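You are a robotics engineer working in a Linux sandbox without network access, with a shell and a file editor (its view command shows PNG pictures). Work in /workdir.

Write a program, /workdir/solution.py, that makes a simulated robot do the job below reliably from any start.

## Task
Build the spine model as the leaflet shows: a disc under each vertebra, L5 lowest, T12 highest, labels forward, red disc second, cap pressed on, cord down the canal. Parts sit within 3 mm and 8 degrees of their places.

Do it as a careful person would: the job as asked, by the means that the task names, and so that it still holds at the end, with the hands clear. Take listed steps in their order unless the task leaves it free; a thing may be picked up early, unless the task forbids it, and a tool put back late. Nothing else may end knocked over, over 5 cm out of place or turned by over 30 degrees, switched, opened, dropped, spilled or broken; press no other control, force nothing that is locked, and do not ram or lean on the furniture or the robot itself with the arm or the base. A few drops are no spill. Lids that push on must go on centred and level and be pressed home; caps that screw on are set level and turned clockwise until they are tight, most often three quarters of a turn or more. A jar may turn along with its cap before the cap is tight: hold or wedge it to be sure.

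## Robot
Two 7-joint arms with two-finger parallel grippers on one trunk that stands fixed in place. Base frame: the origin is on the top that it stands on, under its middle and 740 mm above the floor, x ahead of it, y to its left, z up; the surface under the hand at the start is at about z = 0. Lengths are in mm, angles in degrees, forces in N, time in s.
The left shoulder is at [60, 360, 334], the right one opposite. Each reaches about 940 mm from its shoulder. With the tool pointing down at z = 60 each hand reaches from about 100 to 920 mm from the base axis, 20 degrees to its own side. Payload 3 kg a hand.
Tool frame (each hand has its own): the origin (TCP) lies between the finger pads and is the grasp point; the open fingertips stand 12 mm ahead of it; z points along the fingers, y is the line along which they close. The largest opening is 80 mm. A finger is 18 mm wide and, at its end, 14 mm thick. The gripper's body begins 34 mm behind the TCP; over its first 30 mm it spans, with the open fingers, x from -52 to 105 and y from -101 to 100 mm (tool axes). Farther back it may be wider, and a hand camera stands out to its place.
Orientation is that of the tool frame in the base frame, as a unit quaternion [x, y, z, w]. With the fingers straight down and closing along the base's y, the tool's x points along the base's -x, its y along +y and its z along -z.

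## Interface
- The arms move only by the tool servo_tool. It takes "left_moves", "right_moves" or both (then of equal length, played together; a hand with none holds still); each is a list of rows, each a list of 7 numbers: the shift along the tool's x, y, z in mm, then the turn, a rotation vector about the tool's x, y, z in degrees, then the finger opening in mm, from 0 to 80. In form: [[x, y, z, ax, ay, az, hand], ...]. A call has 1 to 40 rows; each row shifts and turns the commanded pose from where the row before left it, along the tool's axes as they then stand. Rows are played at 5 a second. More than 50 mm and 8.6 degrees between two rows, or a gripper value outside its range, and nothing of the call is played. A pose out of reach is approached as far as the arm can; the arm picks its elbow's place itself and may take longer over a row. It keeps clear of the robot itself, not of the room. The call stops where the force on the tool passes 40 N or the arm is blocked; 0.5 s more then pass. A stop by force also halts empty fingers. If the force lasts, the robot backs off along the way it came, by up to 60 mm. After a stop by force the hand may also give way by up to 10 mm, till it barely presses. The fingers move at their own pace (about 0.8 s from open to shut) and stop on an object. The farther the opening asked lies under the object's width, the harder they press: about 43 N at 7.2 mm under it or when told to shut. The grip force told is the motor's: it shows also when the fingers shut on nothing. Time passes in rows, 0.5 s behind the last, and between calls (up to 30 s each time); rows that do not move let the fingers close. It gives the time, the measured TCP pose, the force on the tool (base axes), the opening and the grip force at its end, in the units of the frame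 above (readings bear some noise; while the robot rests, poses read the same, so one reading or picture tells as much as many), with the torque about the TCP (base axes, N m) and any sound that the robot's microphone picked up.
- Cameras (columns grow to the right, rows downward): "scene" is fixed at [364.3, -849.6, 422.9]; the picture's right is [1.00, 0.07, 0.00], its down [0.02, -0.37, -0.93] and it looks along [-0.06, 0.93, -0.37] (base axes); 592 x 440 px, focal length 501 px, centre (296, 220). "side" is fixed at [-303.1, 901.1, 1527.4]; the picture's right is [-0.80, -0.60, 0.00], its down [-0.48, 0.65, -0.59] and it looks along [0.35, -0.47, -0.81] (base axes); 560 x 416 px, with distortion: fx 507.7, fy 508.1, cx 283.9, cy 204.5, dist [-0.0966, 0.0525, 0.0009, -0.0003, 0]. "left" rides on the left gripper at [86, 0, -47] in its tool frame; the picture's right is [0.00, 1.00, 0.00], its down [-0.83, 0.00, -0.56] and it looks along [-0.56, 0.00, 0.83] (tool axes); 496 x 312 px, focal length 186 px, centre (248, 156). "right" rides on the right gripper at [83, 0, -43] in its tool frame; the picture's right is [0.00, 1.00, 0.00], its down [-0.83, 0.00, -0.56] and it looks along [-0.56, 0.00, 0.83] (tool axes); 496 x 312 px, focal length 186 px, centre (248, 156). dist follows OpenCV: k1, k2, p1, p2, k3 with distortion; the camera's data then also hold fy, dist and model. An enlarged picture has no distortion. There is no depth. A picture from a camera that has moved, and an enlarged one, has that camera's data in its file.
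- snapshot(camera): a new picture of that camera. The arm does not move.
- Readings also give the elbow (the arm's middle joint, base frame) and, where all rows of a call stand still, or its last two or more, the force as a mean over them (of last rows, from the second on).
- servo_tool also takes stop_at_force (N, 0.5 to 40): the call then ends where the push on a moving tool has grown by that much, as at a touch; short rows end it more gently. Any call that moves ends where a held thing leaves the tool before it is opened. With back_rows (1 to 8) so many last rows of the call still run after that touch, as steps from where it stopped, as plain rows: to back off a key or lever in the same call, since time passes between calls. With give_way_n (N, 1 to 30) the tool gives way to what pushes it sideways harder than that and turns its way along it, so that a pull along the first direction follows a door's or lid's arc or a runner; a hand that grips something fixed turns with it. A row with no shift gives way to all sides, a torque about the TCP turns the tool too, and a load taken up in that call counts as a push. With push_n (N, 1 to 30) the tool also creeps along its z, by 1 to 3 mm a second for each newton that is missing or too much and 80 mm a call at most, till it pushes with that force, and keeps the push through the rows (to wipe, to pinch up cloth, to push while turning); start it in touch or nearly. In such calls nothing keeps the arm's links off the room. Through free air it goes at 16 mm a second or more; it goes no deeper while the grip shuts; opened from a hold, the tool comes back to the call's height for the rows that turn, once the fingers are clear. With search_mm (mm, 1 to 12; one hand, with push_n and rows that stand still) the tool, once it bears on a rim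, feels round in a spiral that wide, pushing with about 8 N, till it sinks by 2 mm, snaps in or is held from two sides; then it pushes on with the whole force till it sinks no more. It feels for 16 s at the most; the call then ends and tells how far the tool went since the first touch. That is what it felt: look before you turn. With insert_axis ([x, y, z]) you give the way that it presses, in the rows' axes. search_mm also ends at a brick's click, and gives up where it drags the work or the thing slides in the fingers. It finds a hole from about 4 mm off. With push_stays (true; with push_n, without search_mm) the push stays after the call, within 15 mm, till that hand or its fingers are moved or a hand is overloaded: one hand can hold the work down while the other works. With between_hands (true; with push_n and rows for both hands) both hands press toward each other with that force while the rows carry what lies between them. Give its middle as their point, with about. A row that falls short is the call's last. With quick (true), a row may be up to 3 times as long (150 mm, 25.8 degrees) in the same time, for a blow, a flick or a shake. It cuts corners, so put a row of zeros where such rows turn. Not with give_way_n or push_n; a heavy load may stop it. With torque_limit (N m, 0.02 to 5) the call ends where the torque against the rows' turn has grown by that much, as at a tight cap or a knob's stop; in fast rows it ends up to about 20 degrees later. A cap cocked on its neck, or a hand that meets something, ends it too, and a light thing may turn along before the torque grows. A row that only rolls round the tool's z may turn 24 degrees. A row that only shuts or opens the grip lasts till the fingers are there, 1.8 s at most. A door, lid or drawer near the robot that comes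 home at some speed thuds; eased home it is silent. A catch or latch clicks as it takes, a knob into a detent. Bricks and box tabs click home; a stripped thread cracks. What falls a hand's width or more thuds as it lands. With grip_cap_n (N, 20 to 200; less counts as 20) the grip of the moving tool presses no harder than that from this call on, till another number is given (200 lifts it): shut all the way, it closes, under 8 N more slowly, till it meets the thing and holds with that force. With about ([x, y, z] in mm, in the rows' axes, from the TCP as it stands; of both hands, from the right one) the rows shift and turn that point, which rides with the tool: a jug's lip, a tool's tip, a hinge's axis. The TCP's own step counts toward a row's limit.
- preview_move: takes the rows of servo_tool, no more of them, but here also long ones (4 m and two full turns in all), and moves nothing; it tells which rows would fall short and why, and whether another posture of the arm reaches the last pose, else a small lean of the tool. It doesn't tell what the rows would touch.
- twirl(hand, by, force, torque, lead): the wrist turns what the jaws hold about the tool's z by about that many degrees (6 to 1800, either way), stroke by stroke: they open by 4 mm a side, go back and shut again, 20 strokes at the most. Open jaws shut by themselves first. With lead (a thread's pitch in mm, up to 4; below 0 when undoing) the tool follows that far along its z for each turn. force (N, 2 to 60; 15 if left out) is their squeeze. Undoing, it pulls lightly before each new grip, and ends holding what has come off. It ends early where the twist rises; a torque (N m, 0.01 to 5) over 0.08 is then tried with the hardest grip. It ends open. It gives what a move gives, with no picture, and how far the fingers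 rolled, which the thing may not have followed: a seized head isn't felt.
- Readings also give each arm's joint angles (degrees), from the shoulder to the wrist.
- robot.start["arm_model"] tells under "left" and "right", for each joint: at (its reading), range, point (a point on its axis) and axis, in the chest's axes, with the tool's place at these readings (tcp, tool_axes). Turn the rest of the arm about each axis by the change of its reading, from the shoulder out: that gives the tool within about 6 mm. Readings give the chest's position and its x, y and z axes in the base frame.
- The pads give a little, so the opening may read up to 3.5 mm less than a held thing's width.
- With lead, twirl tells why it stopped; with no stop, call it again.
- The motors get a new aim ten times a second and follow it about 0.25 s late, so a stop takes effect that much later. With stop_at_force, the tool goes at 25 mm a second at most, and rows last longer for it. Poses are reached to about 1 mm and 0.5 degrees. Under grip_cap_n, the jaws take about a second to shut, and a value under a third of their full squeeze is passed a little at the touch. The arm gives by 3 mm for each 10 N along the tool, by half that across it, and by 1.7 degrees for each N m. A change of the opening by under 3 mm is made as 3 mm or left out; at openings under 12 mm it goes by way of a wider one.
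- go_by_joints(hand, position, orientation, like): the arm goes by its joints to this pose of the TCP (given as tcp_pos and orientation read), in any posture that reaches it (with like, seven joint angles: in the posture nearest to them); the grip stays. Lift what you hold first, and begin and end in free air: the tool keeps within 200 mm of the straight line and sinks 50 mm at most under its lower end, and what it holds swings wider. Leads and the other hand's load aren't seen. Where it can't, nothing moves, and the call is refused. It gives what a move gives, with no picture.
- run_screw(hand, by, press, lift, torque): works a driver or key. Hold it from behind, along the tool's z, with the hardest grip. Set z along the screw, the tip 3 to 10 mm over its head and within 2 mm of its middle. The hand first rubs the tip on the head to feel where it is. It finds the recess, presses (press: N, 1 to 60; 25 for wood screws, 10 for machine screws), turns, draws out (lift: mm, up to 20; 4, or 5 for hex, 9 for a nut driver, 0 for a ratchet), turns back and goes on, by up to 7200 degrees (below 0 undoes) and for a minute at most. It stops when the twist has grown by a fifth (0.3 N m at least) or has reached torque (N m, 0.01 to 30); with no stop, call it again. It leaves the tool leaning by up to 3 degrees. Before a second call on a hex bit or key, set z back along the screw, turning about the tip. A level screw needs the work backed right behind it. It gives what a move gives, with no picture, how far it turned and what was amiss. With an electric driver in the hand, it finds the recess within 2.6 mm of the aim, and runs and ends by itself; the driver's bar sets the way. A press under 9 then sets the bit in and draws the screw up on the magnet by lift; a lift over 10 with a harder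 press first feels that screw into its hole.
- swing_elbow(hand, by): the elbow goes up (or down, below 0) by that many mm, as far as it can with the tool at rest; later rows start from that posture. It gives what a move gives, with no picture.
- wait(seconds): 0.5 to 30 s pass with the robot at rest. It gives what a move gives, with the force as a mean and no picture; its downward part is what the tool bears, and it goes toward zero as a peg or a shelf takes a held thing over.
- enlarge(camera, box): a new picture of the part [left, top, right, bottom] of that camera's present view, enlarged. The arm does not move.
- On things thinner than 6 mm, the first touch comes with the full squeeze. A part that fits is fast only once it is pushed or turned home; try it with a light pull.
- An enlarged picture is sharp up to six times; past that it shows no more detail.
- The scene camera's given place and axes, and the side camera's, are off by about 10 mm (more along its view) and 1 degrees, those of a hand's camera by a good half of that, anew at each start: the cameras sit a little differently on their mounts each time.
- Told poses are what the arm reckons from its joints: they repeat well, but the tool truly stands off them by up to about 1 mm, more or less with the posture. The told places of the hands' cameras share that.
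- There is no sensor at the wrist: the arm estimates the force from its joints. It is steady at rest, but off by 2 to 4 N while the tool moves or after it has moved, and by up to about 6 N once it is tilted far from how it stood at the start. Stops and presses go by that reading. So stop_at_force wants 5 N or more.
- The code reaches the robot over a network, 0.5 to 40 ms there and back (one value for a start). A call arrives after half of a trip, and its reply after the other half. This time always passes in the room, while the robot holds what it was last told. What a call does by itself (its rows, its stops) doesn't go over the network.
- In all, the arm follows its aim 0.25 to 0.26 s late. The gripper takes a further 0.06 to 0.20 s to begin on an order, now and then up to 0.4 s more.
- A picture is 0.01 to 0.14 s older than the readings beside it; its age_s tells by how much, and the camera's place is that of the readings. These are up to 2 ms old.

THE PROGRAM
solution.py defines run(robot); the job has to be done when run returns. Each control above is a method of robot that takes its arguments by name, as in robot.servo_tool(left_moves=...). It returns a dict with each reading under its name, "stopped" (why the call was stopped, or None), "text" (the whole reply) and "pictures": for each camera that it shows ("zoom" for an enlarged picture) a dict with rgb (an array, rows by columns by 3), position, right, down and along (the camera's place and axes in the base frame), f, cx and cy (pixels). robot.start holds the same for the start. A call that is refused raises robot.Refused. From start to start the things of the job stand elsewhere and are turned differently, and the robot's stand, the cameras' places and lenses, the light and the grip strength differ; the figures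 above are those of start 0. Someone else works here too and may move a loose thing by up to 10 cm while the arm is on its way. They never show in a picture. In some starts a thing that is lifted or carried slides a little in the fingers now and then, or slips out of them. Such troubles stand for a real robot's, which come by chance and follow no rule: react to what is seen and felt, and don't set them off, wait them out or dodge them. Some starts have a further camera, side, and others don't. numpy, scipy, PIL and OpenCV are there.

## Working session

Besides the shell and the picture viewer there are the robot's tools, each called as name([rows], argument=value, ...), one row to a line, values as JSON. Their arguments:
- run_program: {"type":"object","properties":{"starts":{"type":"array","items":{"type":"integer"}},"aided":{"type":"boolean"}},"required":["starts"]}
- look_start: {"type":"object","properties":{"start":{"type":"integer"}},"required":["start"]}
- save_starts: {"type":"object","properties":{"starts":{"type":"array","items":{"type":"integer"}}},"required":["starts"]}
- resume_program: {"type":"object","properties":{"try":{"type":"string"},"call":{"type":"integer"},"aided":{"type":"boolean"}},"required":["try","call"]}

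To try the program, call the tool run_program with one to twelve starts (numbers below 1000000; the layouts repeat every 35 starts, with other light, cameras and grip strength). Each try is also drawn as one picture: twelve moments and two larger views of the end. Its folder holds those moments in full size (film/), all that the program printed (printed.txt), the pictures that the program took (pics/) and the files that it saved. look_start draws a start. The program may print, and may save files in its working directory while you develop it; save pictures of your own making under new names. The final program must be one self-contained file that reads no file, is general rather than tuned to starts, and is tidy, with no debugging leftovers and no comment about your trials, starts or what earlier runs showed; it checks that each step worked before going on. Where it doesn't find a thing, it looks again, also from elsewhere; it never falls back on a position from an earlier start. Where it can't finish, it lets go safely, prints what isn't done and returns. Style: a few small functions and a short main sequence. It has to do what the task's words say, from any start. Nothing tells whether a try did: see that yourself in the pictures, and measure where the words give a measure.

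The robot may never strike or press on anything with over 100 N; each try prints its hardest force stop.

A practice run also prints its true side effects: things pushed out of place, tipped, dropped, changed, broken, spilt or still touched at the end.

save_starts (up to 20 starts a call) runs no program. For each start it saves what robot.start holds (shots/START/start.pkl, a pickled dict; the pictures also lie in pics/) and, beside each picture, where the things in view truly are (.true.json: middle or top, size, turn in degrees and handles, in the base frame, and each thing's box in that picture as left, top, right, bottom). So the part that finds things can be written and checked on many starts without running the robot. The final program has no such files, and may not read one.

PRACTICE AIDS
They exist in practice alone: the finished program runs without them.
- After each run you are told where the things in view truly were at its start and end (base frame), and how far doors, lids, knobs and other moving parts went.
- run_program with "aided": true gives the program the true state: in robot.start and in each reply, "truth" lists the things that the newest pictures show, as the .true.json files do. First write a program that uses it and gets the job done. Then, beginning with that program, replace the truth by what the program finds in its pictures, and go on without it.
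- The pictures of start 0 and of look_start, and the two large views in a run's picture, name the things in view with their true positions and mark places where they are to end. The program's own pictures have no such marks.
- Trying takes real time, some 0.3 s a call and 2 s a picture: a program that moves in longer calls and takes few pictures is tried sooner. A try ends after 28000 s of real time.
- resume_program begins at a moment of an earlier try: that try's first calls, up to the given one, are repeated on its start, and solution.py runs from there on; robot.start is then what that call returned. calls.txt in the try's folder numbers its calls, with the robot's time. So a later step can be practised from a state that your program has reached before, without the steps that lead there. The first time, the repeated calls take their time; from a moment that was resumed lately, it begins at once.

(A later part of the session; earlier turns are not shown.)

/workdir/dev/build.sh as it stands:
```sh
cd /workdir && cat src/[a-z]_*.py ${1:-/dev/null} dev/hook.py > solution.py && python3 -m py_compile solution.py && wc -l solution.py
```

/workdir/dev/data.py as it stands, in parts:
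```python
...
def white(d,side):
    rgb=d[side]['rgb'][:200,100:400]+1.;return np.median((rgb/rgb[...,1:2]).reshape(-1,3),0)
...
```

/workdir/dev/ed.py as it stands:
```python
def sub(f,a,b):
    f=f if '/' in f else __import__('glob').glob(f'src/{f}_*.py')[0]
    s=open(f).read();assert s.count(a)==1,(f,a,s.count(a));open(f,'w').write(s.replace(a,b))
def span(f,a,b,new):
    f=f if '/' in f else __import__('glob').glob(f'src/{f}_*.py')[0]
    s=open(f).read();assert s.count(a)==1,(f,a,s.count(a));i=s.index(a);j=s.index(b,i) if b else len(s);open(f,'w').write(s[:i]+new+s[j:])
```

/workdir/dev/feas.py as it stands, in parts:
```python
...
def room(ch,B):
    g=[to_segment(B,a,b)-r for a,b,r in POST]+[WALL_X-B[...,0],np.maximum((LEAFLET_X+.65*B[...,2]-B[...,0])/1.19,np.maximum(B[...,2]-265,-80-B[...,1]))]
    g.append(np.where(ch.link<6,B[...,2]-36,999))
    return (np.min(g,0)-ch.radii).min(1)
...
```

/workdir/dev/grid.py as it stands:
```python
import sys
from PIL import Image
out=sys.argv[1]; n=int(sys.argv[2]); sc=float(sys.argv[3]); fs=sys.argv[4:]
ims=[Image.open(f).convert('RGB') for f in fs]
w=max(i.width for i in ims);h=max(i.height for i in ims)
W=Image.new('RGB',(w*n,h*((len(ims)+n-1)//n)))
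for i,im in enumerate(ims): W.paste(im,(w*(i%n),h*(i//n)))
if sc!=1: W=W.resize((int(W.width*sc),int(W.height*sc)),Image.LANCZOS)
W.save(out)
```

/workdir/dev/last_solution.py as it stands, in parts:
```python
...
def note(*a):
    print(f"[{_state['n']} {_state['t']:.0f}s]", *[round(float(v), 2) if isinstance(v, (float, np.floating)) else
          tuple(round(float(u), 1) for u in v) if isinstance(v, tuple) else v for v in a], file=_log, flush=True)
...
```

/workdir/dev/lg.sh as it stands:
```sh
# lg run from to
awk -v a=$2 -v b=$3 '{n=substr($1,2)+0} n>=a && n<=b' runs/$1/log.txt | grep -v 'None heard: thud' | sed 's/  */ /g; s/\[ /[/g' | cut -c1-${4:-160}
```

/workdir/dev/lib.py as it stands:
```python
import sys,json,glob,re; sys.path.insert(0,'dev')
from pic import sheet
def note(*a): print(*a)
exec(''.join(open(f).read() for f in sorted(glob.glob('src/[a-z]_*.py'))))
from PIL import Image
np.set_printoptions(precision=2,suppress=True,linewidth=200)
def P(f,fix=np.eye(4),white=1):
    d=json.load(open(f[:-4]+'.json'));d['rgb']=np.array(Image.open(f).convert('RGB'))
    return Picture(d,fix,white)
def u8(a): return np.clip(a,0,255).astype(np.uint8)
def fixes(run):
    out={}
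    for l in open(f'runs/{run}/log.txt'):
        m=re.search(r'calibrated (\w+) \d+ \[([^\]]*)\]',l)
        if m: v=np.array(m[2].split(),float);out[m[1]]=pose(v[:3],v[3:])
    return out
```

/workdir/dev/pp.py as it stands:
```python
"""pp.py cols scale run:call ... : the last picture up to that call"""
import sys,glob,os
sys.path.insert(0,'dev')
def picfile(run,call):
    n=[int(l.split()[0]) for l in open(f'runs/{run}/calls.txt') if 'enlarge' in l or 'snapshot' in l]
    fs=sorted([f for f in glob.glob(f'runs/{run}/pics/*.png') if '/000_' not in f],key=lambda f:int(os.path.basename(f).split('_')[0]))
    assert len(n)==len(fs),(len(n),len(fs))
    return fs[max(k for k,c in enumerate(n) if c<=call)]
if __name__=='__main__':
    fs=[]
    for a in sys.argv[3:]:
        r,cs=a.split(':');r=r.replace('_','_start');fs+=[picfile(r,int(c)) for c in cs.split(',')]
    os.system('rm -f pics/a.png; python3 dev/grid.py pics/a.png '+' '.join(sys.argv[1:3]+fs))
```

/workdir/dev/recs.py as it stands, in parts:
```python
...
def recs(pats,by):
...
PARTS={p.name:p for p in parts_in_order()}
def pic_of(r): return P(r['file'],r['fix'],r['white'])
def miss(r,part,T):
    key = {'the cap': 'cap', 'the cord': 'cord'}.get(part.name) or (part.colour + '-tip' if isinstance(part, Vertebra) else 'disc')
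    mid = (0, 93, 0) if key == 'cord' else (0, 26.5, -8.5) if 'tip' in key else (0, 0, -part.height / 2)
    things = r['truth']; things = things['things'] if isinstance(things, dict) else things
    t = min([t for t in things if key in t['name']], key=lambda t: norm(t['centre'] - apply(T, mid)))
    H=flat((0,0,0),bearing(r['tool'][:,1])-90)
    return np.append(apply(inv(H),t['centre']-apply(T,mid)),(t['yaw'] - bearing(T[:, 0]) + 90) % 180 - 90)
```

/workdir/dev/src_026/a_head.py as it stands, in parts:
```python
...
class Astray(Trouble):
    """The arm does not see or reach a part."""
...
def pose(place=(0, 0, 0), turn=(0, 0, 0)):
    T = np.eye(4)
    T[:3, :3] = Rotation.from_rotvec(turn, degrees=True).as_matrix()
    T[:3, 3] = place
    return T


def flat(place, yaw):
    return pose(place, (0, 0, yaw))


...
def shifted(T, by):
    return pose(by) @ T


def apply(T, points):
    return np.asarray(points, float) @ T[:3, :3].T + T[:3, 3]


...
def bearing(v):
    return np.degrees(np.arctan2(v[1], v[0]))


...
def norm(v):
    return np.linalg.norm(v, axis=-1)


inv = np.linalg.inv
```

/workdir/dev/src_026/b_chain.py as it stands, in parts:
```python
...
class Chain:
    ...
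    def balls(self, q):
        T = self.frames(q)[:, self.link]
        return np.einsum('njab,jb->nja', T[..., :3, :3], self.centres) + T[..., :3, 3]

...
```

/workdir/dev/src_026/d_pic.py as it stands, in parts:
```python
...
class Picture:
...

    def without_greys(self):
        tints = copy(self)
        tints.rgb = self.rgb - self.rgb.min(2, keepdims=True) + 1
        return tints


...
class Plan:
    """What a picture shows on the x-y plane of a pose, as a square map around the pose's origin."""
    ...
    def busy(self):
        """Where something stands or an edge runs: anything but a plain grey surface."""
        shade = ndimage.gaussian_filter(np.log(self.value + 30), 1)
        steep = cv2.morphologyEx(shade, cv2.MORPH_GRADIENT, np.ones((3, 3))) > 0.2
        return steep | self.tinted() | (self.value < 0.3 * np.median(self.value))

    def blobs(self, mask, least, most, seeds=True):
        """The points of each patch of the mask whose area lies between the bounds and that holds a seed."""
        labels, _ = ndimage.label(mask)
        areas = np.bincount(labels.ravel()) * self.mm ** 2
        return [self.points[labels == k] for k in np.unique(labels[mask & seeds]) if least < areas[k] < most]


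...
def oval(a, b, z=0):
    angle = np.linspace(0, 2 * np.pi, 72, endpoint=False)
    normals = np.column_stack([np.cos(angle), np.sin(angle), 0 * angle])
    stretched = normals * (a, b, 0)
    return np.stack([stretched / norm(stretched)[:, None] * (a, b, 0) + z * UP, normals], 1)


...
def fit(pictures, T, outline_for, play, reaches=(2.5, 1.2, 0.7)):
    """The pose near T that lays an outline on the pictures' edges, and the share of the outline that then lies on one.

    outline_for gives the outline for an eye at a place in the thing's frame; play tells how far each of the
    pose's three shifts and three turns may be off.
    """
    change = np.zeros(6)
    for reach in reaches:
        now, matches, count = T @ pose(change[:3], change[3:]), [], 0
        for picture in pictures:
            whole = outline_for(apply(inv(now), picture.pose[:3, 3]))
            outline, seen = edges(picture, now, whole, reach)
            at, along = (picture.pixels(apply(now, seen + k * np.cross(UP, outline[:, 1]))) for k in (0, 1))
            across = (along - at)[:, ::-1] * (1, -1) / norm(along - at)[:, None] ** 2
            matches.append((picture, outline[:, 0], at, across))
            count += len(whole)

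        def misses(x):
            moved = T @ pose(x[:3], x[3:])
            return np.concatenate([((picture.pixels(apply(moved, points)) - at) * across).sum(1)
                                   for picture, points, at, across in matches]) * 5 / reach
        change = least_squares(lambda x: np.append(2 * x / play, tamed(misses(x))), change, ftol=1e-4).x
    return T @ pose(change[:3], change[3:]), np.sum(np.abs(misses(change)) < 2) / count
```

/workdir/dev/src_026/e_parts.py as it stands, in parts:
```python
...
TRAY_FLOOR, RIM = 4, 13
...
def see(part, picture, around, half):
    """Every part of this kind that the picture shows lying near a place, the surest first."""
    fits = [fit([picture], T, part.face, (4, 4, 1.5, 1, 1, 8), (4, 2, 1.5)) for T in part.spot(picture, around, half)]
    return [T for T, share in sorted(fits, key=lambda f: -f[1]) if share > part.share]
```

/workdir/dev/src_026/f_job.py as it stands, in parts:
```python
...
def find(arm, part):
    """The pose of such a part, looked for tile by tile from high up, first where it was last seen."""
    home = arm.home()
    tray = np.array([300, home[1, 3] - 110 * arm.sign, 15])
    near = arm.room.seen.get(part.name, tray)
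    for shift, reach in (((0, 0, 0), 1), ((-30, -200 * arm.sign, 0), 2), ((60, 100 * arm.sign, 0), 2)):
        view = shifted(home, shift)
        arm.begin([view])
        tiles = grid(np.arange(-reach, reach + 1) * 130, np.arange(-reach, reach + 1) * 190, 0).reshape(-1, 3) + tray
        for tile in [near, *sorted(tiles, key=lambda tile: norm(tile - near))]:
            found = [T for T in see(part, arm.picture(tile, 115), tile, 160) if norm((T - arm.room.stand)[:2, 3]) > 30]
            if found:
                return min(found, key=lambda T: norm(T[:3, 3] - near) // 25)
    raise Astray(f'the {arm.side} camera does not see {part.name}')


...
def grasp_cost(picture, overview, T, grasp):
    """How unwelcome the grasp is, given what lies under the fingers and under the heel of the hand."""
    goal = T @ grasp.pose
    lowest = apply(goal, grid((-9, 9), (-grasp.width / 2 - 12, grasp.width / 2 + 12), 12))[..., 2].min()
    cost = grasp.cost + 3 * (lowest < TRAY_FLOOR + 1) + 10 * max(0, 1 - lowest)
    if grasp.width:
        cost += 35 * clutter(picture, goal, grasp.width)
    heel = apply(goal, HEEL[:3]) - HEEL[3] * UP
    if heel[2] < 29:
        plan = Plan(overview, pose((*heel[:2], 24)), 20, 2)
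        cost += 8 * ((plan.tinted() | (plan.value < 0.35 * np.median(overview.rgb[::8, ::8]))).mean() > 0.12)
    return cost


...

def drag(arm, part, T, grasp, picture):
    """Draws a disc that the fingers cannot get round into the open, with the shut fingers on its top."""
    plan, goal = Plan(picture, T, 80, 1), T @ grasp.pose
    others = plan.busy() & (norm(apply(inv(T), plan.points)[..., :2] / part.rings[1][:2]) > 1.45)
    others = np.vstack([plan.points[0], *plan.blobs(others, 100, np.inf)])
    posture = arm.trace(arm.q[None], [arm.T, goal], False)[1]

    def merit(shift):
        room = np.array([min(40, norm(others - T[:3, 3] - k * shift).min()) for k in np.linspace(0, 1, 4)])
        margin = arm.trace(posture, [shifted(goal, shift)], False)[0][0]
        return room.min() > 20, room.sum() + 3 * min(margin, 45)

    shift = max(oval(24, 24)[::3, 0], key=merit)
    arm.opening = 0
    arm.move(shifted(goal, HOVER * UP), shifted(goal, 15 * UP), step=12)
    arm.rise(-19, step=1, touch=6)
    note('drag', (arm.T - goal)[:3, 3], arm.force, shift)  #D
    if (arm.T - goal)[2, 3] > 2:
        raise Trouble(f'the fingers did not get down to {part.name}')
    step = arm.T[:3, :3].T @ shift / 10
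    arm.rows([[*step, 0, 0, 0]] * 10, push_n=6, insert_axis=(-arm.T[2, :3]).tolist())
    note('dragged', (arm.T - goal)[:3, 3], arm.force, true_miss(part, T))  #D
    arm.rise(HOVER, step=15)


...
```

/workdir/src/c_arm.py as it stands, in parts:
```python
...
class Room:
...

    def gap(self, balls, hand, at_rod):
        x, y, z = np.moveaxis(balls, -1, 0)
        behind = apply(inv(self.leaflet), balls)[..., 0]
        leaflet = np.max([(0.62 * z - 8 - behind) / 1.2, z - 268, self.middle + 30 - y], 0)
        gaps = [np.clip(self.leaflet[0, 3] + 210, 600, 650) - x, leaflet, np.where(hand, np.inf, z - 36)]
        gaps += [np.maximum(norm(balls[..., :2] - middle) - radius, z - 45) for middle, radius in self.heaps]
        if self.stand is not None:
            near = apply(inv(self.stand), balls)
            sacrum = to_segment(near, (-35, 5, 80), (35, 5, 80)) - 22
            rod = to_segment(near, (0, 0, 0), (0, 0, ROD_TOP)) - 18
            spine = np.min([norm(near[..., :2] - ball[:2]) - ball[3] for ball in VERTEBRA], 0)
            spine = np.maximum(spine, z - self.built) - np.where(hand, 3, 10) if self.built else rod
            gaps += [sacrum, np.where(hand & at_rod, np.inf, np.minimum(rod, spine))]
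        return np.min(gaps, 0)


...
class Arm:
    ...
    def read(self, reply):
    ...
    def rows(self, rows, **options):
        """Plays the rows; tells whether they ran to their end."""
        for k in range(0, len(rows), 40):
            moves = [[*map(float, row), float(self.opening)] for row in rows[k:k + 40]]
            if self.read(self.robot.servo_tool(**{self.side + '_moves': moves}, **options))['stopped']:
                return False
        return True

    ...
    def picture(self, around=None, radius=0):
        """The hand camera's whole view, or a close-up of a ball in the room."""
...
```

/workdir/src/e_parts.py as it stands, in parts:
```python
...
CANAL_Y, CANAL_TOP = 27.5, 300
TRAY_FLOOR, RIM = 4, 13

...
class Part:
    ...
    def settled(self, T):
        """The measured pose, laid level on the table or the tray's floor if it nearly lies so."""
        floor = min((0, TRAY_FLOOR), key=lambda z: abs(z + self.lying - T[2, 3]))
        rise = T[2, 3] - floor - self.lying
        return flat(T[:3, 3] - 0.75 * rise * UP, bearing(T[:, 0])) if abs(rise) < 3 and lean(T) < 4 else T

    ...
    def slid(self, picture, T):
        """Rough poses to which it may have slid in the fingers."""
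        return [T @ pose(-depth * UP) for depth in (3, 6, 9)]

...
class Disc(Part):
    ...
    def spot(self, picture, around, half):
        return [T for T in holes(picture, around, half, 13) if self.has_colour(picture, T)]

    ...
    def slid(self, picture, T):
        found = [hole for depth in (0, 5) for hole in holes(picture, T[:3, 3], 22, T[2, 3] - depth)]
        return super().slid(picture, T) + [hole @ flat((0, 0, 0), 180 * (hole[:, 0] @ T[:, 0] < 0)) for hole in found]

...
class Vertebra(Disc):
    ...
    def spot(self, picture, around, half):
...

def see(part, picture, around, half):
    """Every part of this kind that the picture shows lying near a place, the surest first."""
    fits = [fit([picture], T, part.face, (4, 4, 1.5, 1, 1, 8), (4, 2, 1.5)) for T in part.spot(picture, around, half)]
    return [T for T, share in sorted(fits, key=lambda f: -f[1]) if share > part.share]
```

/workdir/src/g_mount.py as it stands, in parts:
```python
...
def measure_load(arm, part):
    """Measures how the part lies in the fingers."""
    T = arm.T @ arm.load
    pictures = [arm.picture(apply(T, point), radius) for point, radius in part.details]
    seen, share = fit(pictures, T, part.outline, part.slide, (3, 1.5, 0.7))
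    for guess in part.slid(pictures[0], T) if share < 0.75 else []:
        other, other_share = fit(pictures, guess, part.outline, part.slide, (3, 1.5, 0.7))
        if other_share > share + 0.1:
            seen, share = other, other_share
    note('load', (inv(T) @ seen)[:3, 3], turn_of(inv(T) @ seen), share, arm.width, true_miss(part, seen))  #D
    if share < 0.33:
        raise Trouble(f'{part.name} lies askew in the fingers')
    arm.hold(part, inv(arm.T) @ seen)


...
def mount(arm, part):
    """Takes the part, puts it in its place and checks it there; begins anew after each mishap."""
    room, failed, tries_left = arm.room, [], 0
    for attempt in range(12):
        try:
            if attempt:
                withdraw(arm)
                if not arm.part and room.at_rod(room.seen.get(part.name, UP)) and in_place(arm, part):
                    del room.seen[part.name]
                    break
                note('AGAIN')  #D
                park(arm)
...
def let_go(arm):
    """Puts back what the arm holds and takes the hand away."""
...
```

```bash
cd /workdir && cat > /tmp/e.py <<'EOF'
exec(open('dev/ed.py').read())
sub('d',"""    def without_greys(self):""","""    def raised(self, T, by):
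        \"\"\"The pose, moved along the line of sight till it lies so much higher.\"\"\"
        sight = (self.pose - T)[:3, 3]
        return shifted(T, sight * by / sight[2])

    def without_greys(self):""")
sub('d',"""np.sum(np.abs(misses(change)) < 2) / count
""","""np.sum(np.abs(misses(change)) < 2) / count


def best_fit(pictures, guesses, outline_for, reaches):
    \"\"\"Fits from one guess (a pose and its play) after the other, till one is good. A later one has to be clearly better.\"\"\"
    best, best_share = None, -1
    for T, play in guesses:
        if best_share < 0.75:
            seen, share = fit(pictures, T, outline_for, play, reaches)
            if share > best_share + 0.1:
                best, best_share = seen, share
    return best, best_share
""")
span('e',"def see(part",None,'''def see(part, picture, around, half):
    """Level poses of every part of this kind that the picture shows near a place, the surest first."""
    fits = []
    for T in part.spot(picture, around, half):
        propped = [(picture.raised(T, rise), (4, 4, 8, 8, 8, 8)) for rise in (-3, 5, 12, 20) if picture.pose[2, 3] < 300]
        fits.append(best_fit([picture], [(T, (4, 4, 1.5, 1, 1, 8)), *propped], part.face, (4, 2, 1.5)))
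    return [flat(T[:3, 3], bearing(T[:, 0])) for T, share in sorted(fits, key=lambda f: -f[1]) if share > part.share]


''')
span('g',"    seen, share = fit(pictures, T, part.outline","    note('load'","""    guesses = [(guess, part.slide) for guess in (T, *part.slid(pictures[0], T))]
    seen, share = best_fit(pictures, guesses, part.outline, (3, 1.5, 0.7))
""")
sub('e',"TRAY_FLOOR, RIM = 4, 13","TRAY_FLOOR, BASE_TOP, RIM = 4, 12, 13")
sub('e',"""        \"\"\"The measured pose, laid level on the table or the tray's floor if it nearly lies so.\"\"\"
        floor = min((0, TRAY_FLOOR),""","""        \"\"\"The measured pose, laid level on the table, the tray's floor or the stand's base if it nearly lies so.\"\"\"
        floor = min((0, TRAY_FLOOR, BASE_TOP),""")
sub('c',"""    def gap(self""","""    def over_base(self, place):
        x, y, _ = apply(inv(self.stand), place)
        return abs(x) < 70 and -55 < y < 75

    def gap(self""")
span('f',"            found = [T for T in see(part, arm.picture(tile","    raise Astray(f'the {arm.side} camera","""            picture = arm.picture(tile, 115)
            found = [T for T in see(part, picture, tile, 160) if norm((T - arm.room.stand)[:2, 3]) > 20]
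            if found:
                T = min(found, key=lambda T: norm(T[:3, 3] - near) // 25)
                higher = picture.raised(T, BASE_TOP + part.lying - T[2, 3])
                return higher if arm.room.over_base(apply(higher, part.core)) else T
""")
sub('f',"""        cost += 8 * ((plan""","""        cost += 10 * max(0, BASE_TOP - heel[2])
        cost += 8 * ((plan""")
span('f',"def drag(","    posture = arm.trace",'''def drag(arm, part, T, grasp, picture):
    """Draws a part that the fingers cannot get round into the open, with the shut fingers on its top."""
    plan, goal = Plan(picture, T, 100, 1), T @ grasp.pose
    near = apply(inv(T), plan.points)[..., :2]
    itself = [norm(near / part.rings[1][:2]) < 1.45] + [norm(near - ball[:2]) < ball[3] + 12 for ball in part.balls[1:]]
    others = np.vstack([plan.points[0], *plan.blobs(plan.busy() & ~np.any(itself, 0), 100, np.inf)])
''')
sub('f',"""    shift = max(oval(24, 24)[::3, 0], key=merit)""","""    shift = max(np.vstack([oval(length, length)[::3, 0] for length in (24, 40)]), key=merit)""")
sub('f',"""        return room.min() > 20, room""","""        return margin > 0, room.min() > 20, room""")
sub('f',"""    if (arm.T - goal)[2, 3] > 2:""","""    if (arm.T - goal)[2, 3] > 6:""")
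EOF
python3 /tmp/e.py; cat > dev/t_see.py <<'EOF'
exec(open('dev/recs.py').read())
import time
for r in recs(sys.argv[1:],('look_closely',)):
    part=PARTS[r['part']];p=pic_of(r);mid=apply(r['T'],part.middle);t=time.time()
    f=[s for s in see(part,p,mid,40) if norm(apply(s,part.middle)-mid)<25]
    if not f: print(r['id'],part.name,'NONE');continue
    m=miss(r,part,f[0])
    if norm(m[:2])>2 or abs(m[2])>2.5 and part.name!='the cord' or part.name=='the cord' and abs(m[2]+1)>3: print(r['id'],part.name,f[0][:3,3],m,round(time.time()-t,1))
EOF
OMP_NUM_THREADS=1 python3 dev/t_see.py '026*' '025*'
```

```text
026_18:684 the cord [ 401.45 -159.49   18.57] [-2.09  0.16 -0.57  0.43] 0.0
026_20:633 the cord [ 383.5  -140.86   19.03] [-1.85  0.78 -1.03 -0.2 ] 0.0
026_21:734 the cord [ 378.77 -126.2    19.01] [-1.92  1.33 -1.01  0.28] 0.0
026_21:737 the cord [ 379.02 -125.85   18.99] [-1.59  1.43 -0.99  0.51] 0.0
026_24:502 L1 [327.4  449.37  25.64] [0.08 1.14 2.86 1.4 ] 0.0
026_30:589 the cord [ 381.15 -181.7    19.51] [ 3.3   0.46 -1.51  0.36] 0.0
025_27:599 the cord [ 406.23 -356.2    19.34] [ 2.25  0.86 -1.34  0.08] 0.0
025_27:602 the cord [ 405.64 -356.9    19.65] [ 1.49  1.36 -1.65  0.07] 0.0
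025_28:404 a blue disc NONE
025_28:770 the cord [ 393.54 -317.47   19.64] [ 3.59  0.5  -1.64  0.41] 0.0
025_34:628 the cord [ 380.02 -130.95   19.49] [ 4.05  1.46 -1.49  0.29] 0.0
025_67:720 the cord NONE
```

```bash
cd /workdir && cat > dev/stress.py <<'EOF'
_drop = dict(d=None); _rows, _step, _mount = Arm.rows, Arm.step_to, mount
def _maybe(s):
    if s.part and _drop['d'] and s.T[2, 3] > 60 and norm((s.T - s.room.stand)[:2, 3]) < _drop['d']:
        _drop['d'] = None; note('DROP', s.T[:3, 3], apply(inv(s.room.stand), s.T[:3, 3]))
        s.robot.servo_tool(**{s.side + '_moves': [[0] * 6 + [min(80, s.width + 14)]]})
        s.read(s.robot.servo_tool(**{s.side + '_moves': [[0] * 7]}))
def _r(s, rows, **o):
    if not (s.part and _drop['d']) or o: return _rows(s, rows, **o)
    T = s.T
    for k, row in enumerate(rows):
        T = T @ pose(row[:3], row[3:])
        if T[2, 3] > 62 and norm((T - s.room.stand)[:2, 3]) < _drop['d'] - 2:
            _rows(s, rows[:k + 1]); _maybe(s); return _rows(s, rows[k + 1:])
    return _rows(s, rows)
def _s(s, q):
    r = _step(s, q); _maybe(s); return r
Arm.rows, Arm.step_to = _r, _s
_rng = None; _lost = [0]
def mount(arm, part):
    global _rng
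    _rng = _rng or np.random.default_rng(int(arm.white[0] * 1e5))
    _drop['d'] = _rng.choice([60, 60, 90, 120, 160, 250]); part.top -= _lost[0] * isinstance(part, Disc)
    try: _mount(arm, part)
    except Trouble as t:
        note('FAILED', t); _lost[0] += getattr(part, 'height', 0); let_go(arm); let_go(arm.other)
EOF
sed -i 's/for attempt in range(12)/for attempt in range(ATTEMPTS)/; s/^# -* mounting$/&\n\nATTEMPTS = 12\n/' src/g_mount.py; echo 'ATTEMPTS = 7' >> dev/stress.py; sh dev/build.sh dev/stress.py; head -8 src/g_mount.py
```

```text
1412 solution.py
# ---------------------------------------------------------------- mounting

ATTEMPTS = 12


def locate_rod(arm):
    """Measures the stand anew, and then the rod's top with the camera straight over it."""
    room = arm.room
```

run_program(starts=[35,39,36], aided=true)

```text
start 35: the program ran to its end; ended at 2480 s after 2345 calls; force stops 0; side effects: none; picture: runs/028_start35/film.png
truly, at the start (base frame, mm): sacrum stand middle [296.0, 68.0, 161.0], turned 27.0 degrees; spinal disc middle [233.0, -272.0, 9.0], turned -81.0 degrees; purple-tipped vertebra middle [357.0, 361.0, 20.0], turned -85.0 degrees; bulging disc middle [301.0, -206.0, 9.0], turned -96.0 degrees; blue-tipped vertebra middle [251.0, 458.0, 20.0], turned -94.0 degrees; spinal disc middle [233.0, -140.0, 9.0], turned -86.0 degrees; green-tipped vertebra middle [357.0, 259.0, 20.0], turned -90.0 degrees; spinal disc middle [301.0, -272.0, 9.0], turned -81.0 degrees; yellow-tipped vertebra middle [250.0, 362.0, 20.0], turned -85.0 degrees; spinal disc middle [233.0, -206.0, 9.0], turned -96.0 degrees; orange-tipped vertebra middle [359.0, 457.0, 20.0], turned -94.0 degrees; spinal disc middle [301.0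, -140.0, 9.0], turned -86.0 degrees; red-tipped vertebra middle [250.0, 260.0, 20.0], turned -90.0 degrees; spinal cord rod middle [381.0, -228.0, 18.0], turned 180.0 degrees; end cap middle [231.0, -391.0, 12.0], turned -87.0 degrees; health booklet middle [684.0, 274.0, 388.0], turned -90.0 degrees
truly, at the end (base frame, mm): sacrum stand middle [295.0, 67.0, 161.0], turned 27.0 degrees; spinal disc middle [299.0, 58.0, 163.0], turned -152.0 degrees; purple-tipped vertebra middle [288.0, 81.0, 125.0], turned 27.0 degrees; bulging disc middle [417.0, -56.0, 5.0], turned 132.0 degrees; blue-tipped vertebra middle [288.0, 81.0, 149.0], turned 27.0 degrees; spinal disc middle [76.0, -39.0, 5.0], turned 39.0 degrees; green-tipped vertebra middle [222.0, 283.0, 32.0], turned 49.0 degrees; spinal disc middle [299.0, 58.0, 105.0], turned -153.0 degrees; yellow-tipped vertebra middle [288.0, 82.0, 193.0], turned 27.0 degrees; spinal disc middle [299.0, 58.0, 173.0], turned 27.0 degrees; orange-tipped vertebra middle [288.0, 82.0, 227.0], turned 26.0 degrees; spinal disc middle [299.0, 58.0, 207.0], turned -154.0 degrees; red-tipped vertebra middle [250.0, 260.0, 20.0], turned -89.0 degrees; spinal cord rod middle [449.0, -88.0, 8.0], turned -94.0 degrees; end cap middle [300.0, 58.0, 317.0], turned -99.0 degrees; health booklet middle [684.0, 274.0, 388.0], turned -90.0 degrees
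The spine model is built.

start 39: the program ran to its end; ended at 2088 s after 2808 calls; force stops 0; side effects: spine disc0 on the floor; picture: runs/028_start39/film.png
truly, at the start (base frame, mm): sacrum stand middle [254.0, 17.0, 161.0], turned 94.0 degrees; spinal disc middle [233.0, -272.0, 9.0], turned -81.0 degrees; purple-tipped vertebra middle [355.0, 333.0, 20.0], turned -85.0 degrees; bulging disc middle [301.0, -206.0, 9.0], turned -96.0 degrees; blue-tipped vertebra middle [248.0, 429.0, 20.0], turned -94.0 degrees; spinal disc middle [233.0, -140.0, 9.0], turned -86.0 degrees; green-tipped vertebra middle [355.0, 230.0, 20.0], turned -90.0 degrees; spinal disc middle [301.0, -272.0, 9.0], turned -81.0 degrees; yellow-tipped vertebra middle [248.0, 333.0, 20.0], turned -85.0 degrees; spinal disc middle [233.0, -206.0, 9.0], turned -96.0 degrees; orange-tipped vertebra middle [357.0, 428.0, 20.0], turned -94.0 degrees; spinal disc middle [301.0, -140.0, 9.0], turned -86.0 degrees; red-tipped vertebra middle [248.0, 231.0, 20.0], turned -90.0 degrees; spinal cord rod middle [381.0, -228.0, 18.0], turned 180.0 degrees; end cap middle [211.0, -393.0, 12.0], turned 134.0 degrees; health booklet middle [684.0, 274.0, 388.0], turned -90.0 degrees
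truly, at the end (base frame, mm): sacrum stand middle [254.0, 17.0, 161.0], turned 94.0 degrees; spinal disc middle [-1231.0, -430.0, -735.0], turned 146.0 degrees; purple-tipped vertebra middle [53.0, -82.0, 16.0], turned 80.0 degrees; bulging disc middle [264.0, 18.0, 115.0], turned 92.0 degrees; blue-tipped vertebra middle [446.0, 156.0, 34.0], turned 124.0 degrees; spinal disc middle [264.0, 18.0, 105.0], turned -88.0 degrees; green-tipped vertebra middle [238.0, 15.0, 145.0], turned 95.0 degrees; spinal disc middle [570.0, 36.0, 5.0], turned 68.0 degrees; yellow-tipped vertebra middle [133.0, 65.0, 16.0], turned -42.0 degrees; spinal disc middle [264.0, 18.0, 159.0], turned -84.0 degrees; orange-tipped vertebra middle [237.0, 16.0, 179.0], turned 94.0 degrees; spinal disc middle [264.0, 18.0, 125.0], turned -88.0 degrees; red-tipped vertebra middle [237.0, 17.0, 203.0], turned 91.0 degrees; spinal cord rod middle [302.0, -68.0, 13.0], turned -67.0 degrees; end cap middle [200.0, -501.0, 12.0], turned -136.0 degrees; health booklet middle [684.0, 274.0, 388.0], turned -90.0 degrees
The spine model is built.

start 36: the program ran to its end; ended at 2665 s after 3685 calls; force stops 2, the hardest at 88 N; side effects: spine disc1 on the floor; picture: runs/028_start36/film.png
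truly, at the start (base frame, mm): sacrum stand middle [177.0, 65.0, 161.0], turned 68.0 degrees; spinal disc middle [240.0, -257.0, 9.0], turned -87.0 degrees; purple-tipped vertebra middle [355.0, 340.0, 20.0], turned -84.0 degrees; bulging disc middle [315.0, -199.0, 9.0], turned -102.0 degrees; blue-tipped vertebra middle [235.0, 452.0, 20.0], turned 70.0 degrees; spinal disc middle [255.0, -126.0, 9.0], turned -92.0 degrees; green-tipped vertebra middle [358.0, 238.0, 20.0], turned -89.0 degrees; spinal disc middle [308.0, -265.0, 9.0], turned -87.0 degrees; yellow-tipped vertebra middle [248.0, 337.0, 20.0], turned -84.0 degrees; spinal disc middle [248.0, -192.0, 9.0], turned -102.0 degrees; orange-tipped vertebra middle [354.0, 436.0, 20.0], turned -93.0 degrees; spinal disc middle [322.0, -133.0, 9.0], turned -92.0 degrees; red-tipped vertebra middle [236.0, 235.0, 20.0], turned 102.0 degrees; spinal cord rod middle [392.0, -230.0, 18.0], turned 174.0 degrees; end cap middle [205.0, -325.0, 16.0], turned -137.0 degrees; health booklet middle [684.0, -76.0, 388.0], turned -90.0 degrees
truly, at the end (base frame, mm): 
The spine model is built.
```

```bash
cd /workdir && cat > dev/st.sh <<'EOF'
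for d in runs/$1*; do echo "## $d"; awk '/== /{p=$0; sub(/.*== /,"",p); printf "\n%s:", p} /DROP/{gsub(/[][]/," "); printf " @%s drop(%d,%d,%d)", $1,$4,$5,$6} /TROUBLE/&&!/slipped/{t=$0; sub(/.*TROUBLE /,"",t); c=(t~/not reach/)?"reach":(t~/not see/)?"see":(t~/no longer/)?"gone":(t~/get down/)?"down":(t~/grip on/)?"grip":(t~/askew/)?"askew":(t~/go in/)?"in":(t~/clear way/)?"way":(t~/right way/)?"round":t; printf " %s%s", c, substr($1,2)} / dragged /{printf " D%s", substr($1,2)} /set down/{printf " S%s", substr($1,2)} /passed|blocked/{printf " FORCE%s", substr($1,2)} /FAILED/{printf " FAILED"} /Error/{printf " %s", $0}' $d/log.txt; echo; done
EOF
sh dev/st.sh 028
```

```text
## runs/028_start35

a blue disc: @86 drop(316,-33,395)
L5: @156 drop(330,117,420) down179 down201 S249
the red disc: @319 drop(334,13,396) down364 down395 in447 in471 down518 down549 FAILED
L4: @583 drop(371,144,389)
a blue disc: @661 drop(318,13,390) D694 D706 D718 S731 round737
L3: @801 drop(284,96,398) down854 down876 down895 down913 gone937 gone953 FAILED
a blue disc: @971 drop(308,-16,389)
L2: down1053 @1095 drop(410,162,352)
a blue disc: @1178 drop(262,-91,285)
L1: @1257 drop(355,185,459) down1290 S1321
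a blue disc: D1420 D1445 D1469 D1495 round1496 @1541 drop(255,38,389) reach1578 reach1591 reach1604 reach1617 reach1630 FAILED
T12: see1702 see1778 gone1835 see1911 see1987 gone2037 gone2109 FAILED
the cap: @2134 drop(342,-113,203)
the cord: @2213 drop(381,54,526) down2234 down2253 down2273 down2295 down2317 down2340 FAILED
## runs/028_start36

a blue disc: @113 drop(230,25,388) D134 down153 D173 down187 down213 down234 D269 down289 down314 FAILED
L5: @336 drop(247,125,389)
the red disc: @406 drop(145,73,390) see500 see588 see676 see764 see852 see940 FAILED
L4: @977 drop(239,44,381) down1029 down1059 down1096 D1135 gone1148 down1179 down1204 FAILED
a blue disc: @1232 drop(242,-2,371)
L3: @1293 drop(313,103,434)
a blue disc: @1356 drop(229,47,390)
L2: @1456 drop(168,16,393) see1550 gone1582 gone1610 gone1633 down1656 gone1671 FAILED
a blue disc: @1705 drop(146,75,389)
L1: @1741 drop(207,34,415) gone1817 see1901 see2041 FORCE2101 the left arm did not get where it was sent2101 gone2117 FAILED
a blue disc: @2144 drop(287,23,397) FORCE2163
T12: @2209 drop(257,106,414) see2287 reach2342 see2430 reach2495 see2583 reach2648 FAILED
the cap: S2677 @2697 drop(229,47,402) see2788 see2876 see2964 see3052 see3140 see3228 FAILED
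the cord: @3253 drop(201,88,432) down3294 see3419 see3507 see3595 see3681 FAILED
## runs/028_start39

a blue disc: @83 drop(273,-30,389)
L5: @177 drop(231,14,368) reach222 reach244 the stand is not to be seen246 the stand is not to be seen248 the stand is not to be seen250 the stand is not to be seen252 FAILED
the red disc: @295 drop(263,-27,388)
L4: @385 drop(309,-2,400) way451 way511 way571 way631 way691 way751 FAILED
a blue disc: @777 drop(293,-49,397)
L3: @835 drop(293,171,256) down867
a blue disc: @949 drop(234,-206,75)
L2: @1032 drop(222,12,398) reach1061 reach1074 reach1087 reach1100 reach1113 reach1126 FAILED
a blue disc: @1156 drop(214,33,384)
L1: @1182 drop(276,259,341) D1211 D1230 D1253 way1348 gone1392 gone1431 way1484 gone1517 FAILED
a blue disc: gone1539 reach1559 way1607 way1655 way1703 way1751 way1799 FAILED
T12: @1817 drop(199,241,72) way1937 way1997 way2057 way2117 way2177 FAILED
the cap: way2221 way2269 way2317 reach2356 way2404 way2452 way2500 FAILED
the cord: @2529 drop(262,-16,613) reach2564 way2612 way2660 way2708 way2756 way2804 FAILED
```

```bash
cd /workdir && for a in "175 202" "360 396" "850 896" "2228 2254"; do sh dev/lg.sh 028_start35 $a 150 | grep -E 'grasp|pick|stopped' | cut -c1-140; done; python3 dev/pp.py 4 0.75 028_35:177,362,441,852,874,1700,1835,2232 028_36:150,1027,1582,1654
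```

```text
[177 190s] grasp L5 [380.16 113.85 28.08] 113.98 (13.5, 15.0, 1.0) -1.5 y0 h-90 t34
[179 191s] pick [380.01 114.06 29.21] [5.67 -0.15] 113.22 0.47 TRUE[0.2 -0.9 2.7] yaw-0 tilt15
[193 206s] grasp L5 [382.42 116.39 28.13] 105.19 (-3.0, 43.0, 0.0) 8.0 y1 h-100 t34
[196 211s] grasp L5 [380.13 114.33 28.04] 113.58 (8.0, 16.0, 1.0) 4.0 y0 h-110 t34
[199 213s] grasp L5 [380.04 114.14 28.15] 113.87 (9.5, 16.0, 1.0) 2.5 y0 h-110 t34
[201 215s] pick [379.88 114.26 29.7 ] [3.35 -1.03] 113.16 0.47 TRUE[-0.1 -0.8 3.3] yaw-0 tilt15
[362 406s] grasp the red disc [427.18 -84.13 13.87] 156.21 (13.5, 0.0, 1.0) -1.5 y1 h90 t34
[364 409s] pick [427.12 -84.16 16.01] [-3.51 0.12] 157.21 0.45 TRUE[-0.1 3.2 3.2] yaw-1 tilt39
[390 428s] grasp the red disc [427.44 -84.75 13.8 ] 149.31 (12.0, 15.0, 1.0) 0.0 y-1 h-90 t34
[393 433s] grasp the red disc [427.55 -84.2 13.93] 156.38 (13.5, 15.0, 1.0) -1.5 y-1 h-90 t34
[395 436s] pick [427.46 -84.33 16.54] [0.44 0.66] 156.22 0.42 TRUE[0.3 3. 2.4] yaw-0 tilt39
[852 1001s] grasp L3 [201.27 306.55 31.81] -139.76 (-1.9, 53.0, 0.0) 6.93 y3 h100 t47
[854 1006s] ! servo_tool stopped in row 6 (left hand): the force on the tool changed by as much as was asked; the commanded pose now lies on
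[871 1023s] grasp L3 [200.74 307.91 28. ] -142.83 (-3.4, 54.0, 0.0) 8.43 y2 h120 t47
[874 1030s] grasp L3 [201.31 311.2 31.93] -145.91 (-1.9, 54.0, 0.0) 6.93 y2 h120 t47
[876 1035s] ! servo_tool stopped in row 10 (left hand): the force on the tool changed by as much as was asked; the commanded pose now lies o
[890 1052s] grasp L3 [201.64 307.81 27.99] -140.23 (-3.4, 55.0, 0.0) 8.43 y2 h140 t47
[893 1059s] grasp L3 [201.71 310.72 28.35] -145.47 (-1.9, 55.0, 0.0) 6.93 y2 h140 t47
[895 1064s] ! servo_tool stopped in row 5 (left hand): the force on the tool changed by as much as was asked; the commanded pose now lies on
[2229 2319s] grasp the cord [538.55 -101.71 18.01] 84.78 (-15.4, 4.0, 1.0) 27.43 y106 h90 t20
[2232 2325s] grasp the cord [539.31 -90.81 18.25] 86.69 (-66.6, 4.0, 1.0) 78.56 y106 h90 t20
[2234 2327s] pick [539.15 -93.53 9.76] [0.14 -0. ] 86.82 0.52 TRUE[0.5 -2.7 -2. ] yaw-1 tilt88
[2248 2344s] grasp the cord [537.31 -101.21 18.01] 84.84 (-12.9, 4.0, 1.0) 24.89 y106 h90 t20
[2251 2350s] grasp the cord [539.18 -90.86 18.27] 86.66 (-74.6, 4.0, 1.0) 86.56 y106 h90 t20
[2253 2352s] pick [539.02 -93.51 10.21] [0.47 -0. ] 86.71 0.52 TRUE[0.3 -2.8 -2.9] yaw-1 tilt88
```

View /workdir/pics/a.png

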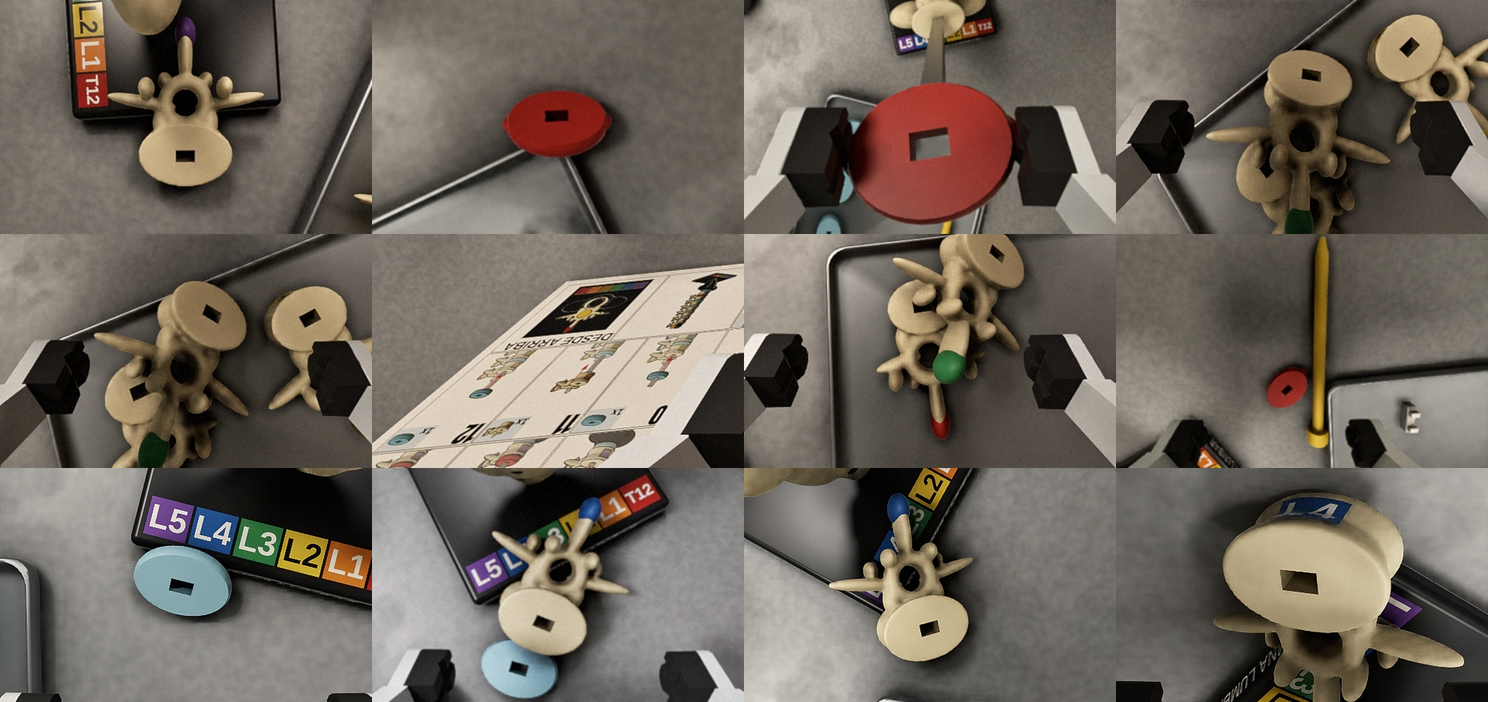

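```bash
cd /workdir && sh dev/lg.sh 028_start36 2060 2103 200; sh dev/lg.sh 028_start36 2150 2166 200; echo; sh dev/lg.sh 028_start39 222 248;  echo; sh dev/lg.sh 028_start39 386 460 | head -16; echo; sh dev/lg.sh 028_start39 1517 1610|head -24;  python3 dev/pp.py 4 0.75 028_36:1815,2117,2342,2715 028_39:222,400,1061,1390
```

```text
[2100 1768s] grasp L1 [393.6 811.93 27.98] -6.34 (-3.0, 30.0, 0.0) 8.0 y0 h-0 t34
[2101 1773s] ! servo_tool stopped in row 14 (left hand): the force on the tool passed its limit at 88 N (the readings are from after the stop); the commanded pose is now the measured one
[2101 1773s] short [-58.41 133.99 52.03] [-1.71 -0.06 1.98] [9. 23. -47. 124. -6. 67. -39.] [404. 681.4 164.5]
[2101 1773s] TROUBLE the left arm did not get where it was sent
[2101 1773s] AGAIN
[2152 1829s] stand [187.72 59.81] 68.76
[2159 1835s] grasp a blue disc [283.45 16.56 13.66] -135.67 (-3.0, 63.0, 0.0) 8.0 y-1 h60 t34
[2162 1840s] grasp a blue disc [282.78 19.02 10.12] -136.07 (9.0, 0.0, 1.0) 3.0 y1 h90 t34
[2163 1843s] ! servo_tool stopped in row 4 (right hand): the force on the tool passed its limit at 54 N (the readings are from after the stop); the commanded pose is now the measured one
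[2165 1843s] grasp a blue disc [282.54 18.89 10.08] -135.85 (7.3, 48.0, 1.0) 4.71 y0 h168 t34

[222 222s] TROUBLE the left arm does not reach L5
[222 222s] AGAIN
[228 233s] stand [265.47 18.8 ] 93.84
[235 239s] grasp L5 [94.3 -43.95 27.95] 105.01 (-15.6, 94.0, 0.0) 8.7 y-2 h-160 t55
[235 239s] way 29 1.82 27.44 90.39
[242 258s] swung right 0.07 0.07 79 [31. 2. 34. 171. 115. 51. 8.]
[244 259s] TROUBLE the right arm does not reach L5
[244 259s] AGAIN
[246 268s] TROUBLE the stand is not to be seen
[246 268s] AGAIN
[248 269s] TROUBLE the stand is not to be seen
[248 269s] AGAIN

[387 427s] TROUBLE L4 slipped out of the fingers
[391 430s] seat [0.33 0.56 -6.66] 0.34 False
[394 431s] seat [0.46 -0.36 -1.46] 0.26 False
[397 433s] seat [-0.32 0.12 -3.76] 0.35 False
[400 435s] seat [-0.06 -0.09 3.54] 0.31 False
[400 435s] AGAIN
[400 435s] way 7 27.79 27.6 39.77
[404 442s] swung left 26.64 27.79 114 [-117. 38. 121. 122. -22. 114. 17.]
[409 448s] stand [264.21 17.81] 93.92
[451 457s] TROUBLE the left arm finds no clear way
[454 462s] seat [0.48 -0.13 -10.66] 0.25 False
[457 465s] seat [-0.39 0.19 4.34] 0.3 False
[460 468s] seat [0.17 0.04 -19.29] 0.41 False

[1517 1432s] TROUBLE L1 is no longer where it was
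[1517 1432s] FAILED L1 could not be mounted
[1517 1432s] way 7 20.6 8.35 58.28
[1523 1441s] swung left 27.81 27.81 121 [15. -18. -22. 124. -10. 106. -4.]
[1526 1444s] == a blue disc
[1537 1446s] grasp a blue disc [176.54 -633.91 13.81] 64.13 (-65.1, 144.0, 0.0) 58.92 y-6 h-120 t62
[1539 1450s] TROUBLE a blue disc is no longer where it was
[1540 1451s] AGAIN
[1540 1451s] way 7 27.79 21.58 67.82
[1546 1459s] swung right 27.79 27.79 120 [10. -18. -12. 125. -4. 106. -1.]
[1551 1464s] stand [265.41 18.7 ] 93.75
[1559 1471s] TROUBLE the right arm does not reach a blue disc
[1559 1471s] AGAIN
[1565 1477s] stand [264.14 17.86] 93.95
[1607 1488s] TROUBLE the left arm finds no clear way
[1607 1488s] AGAIN
```

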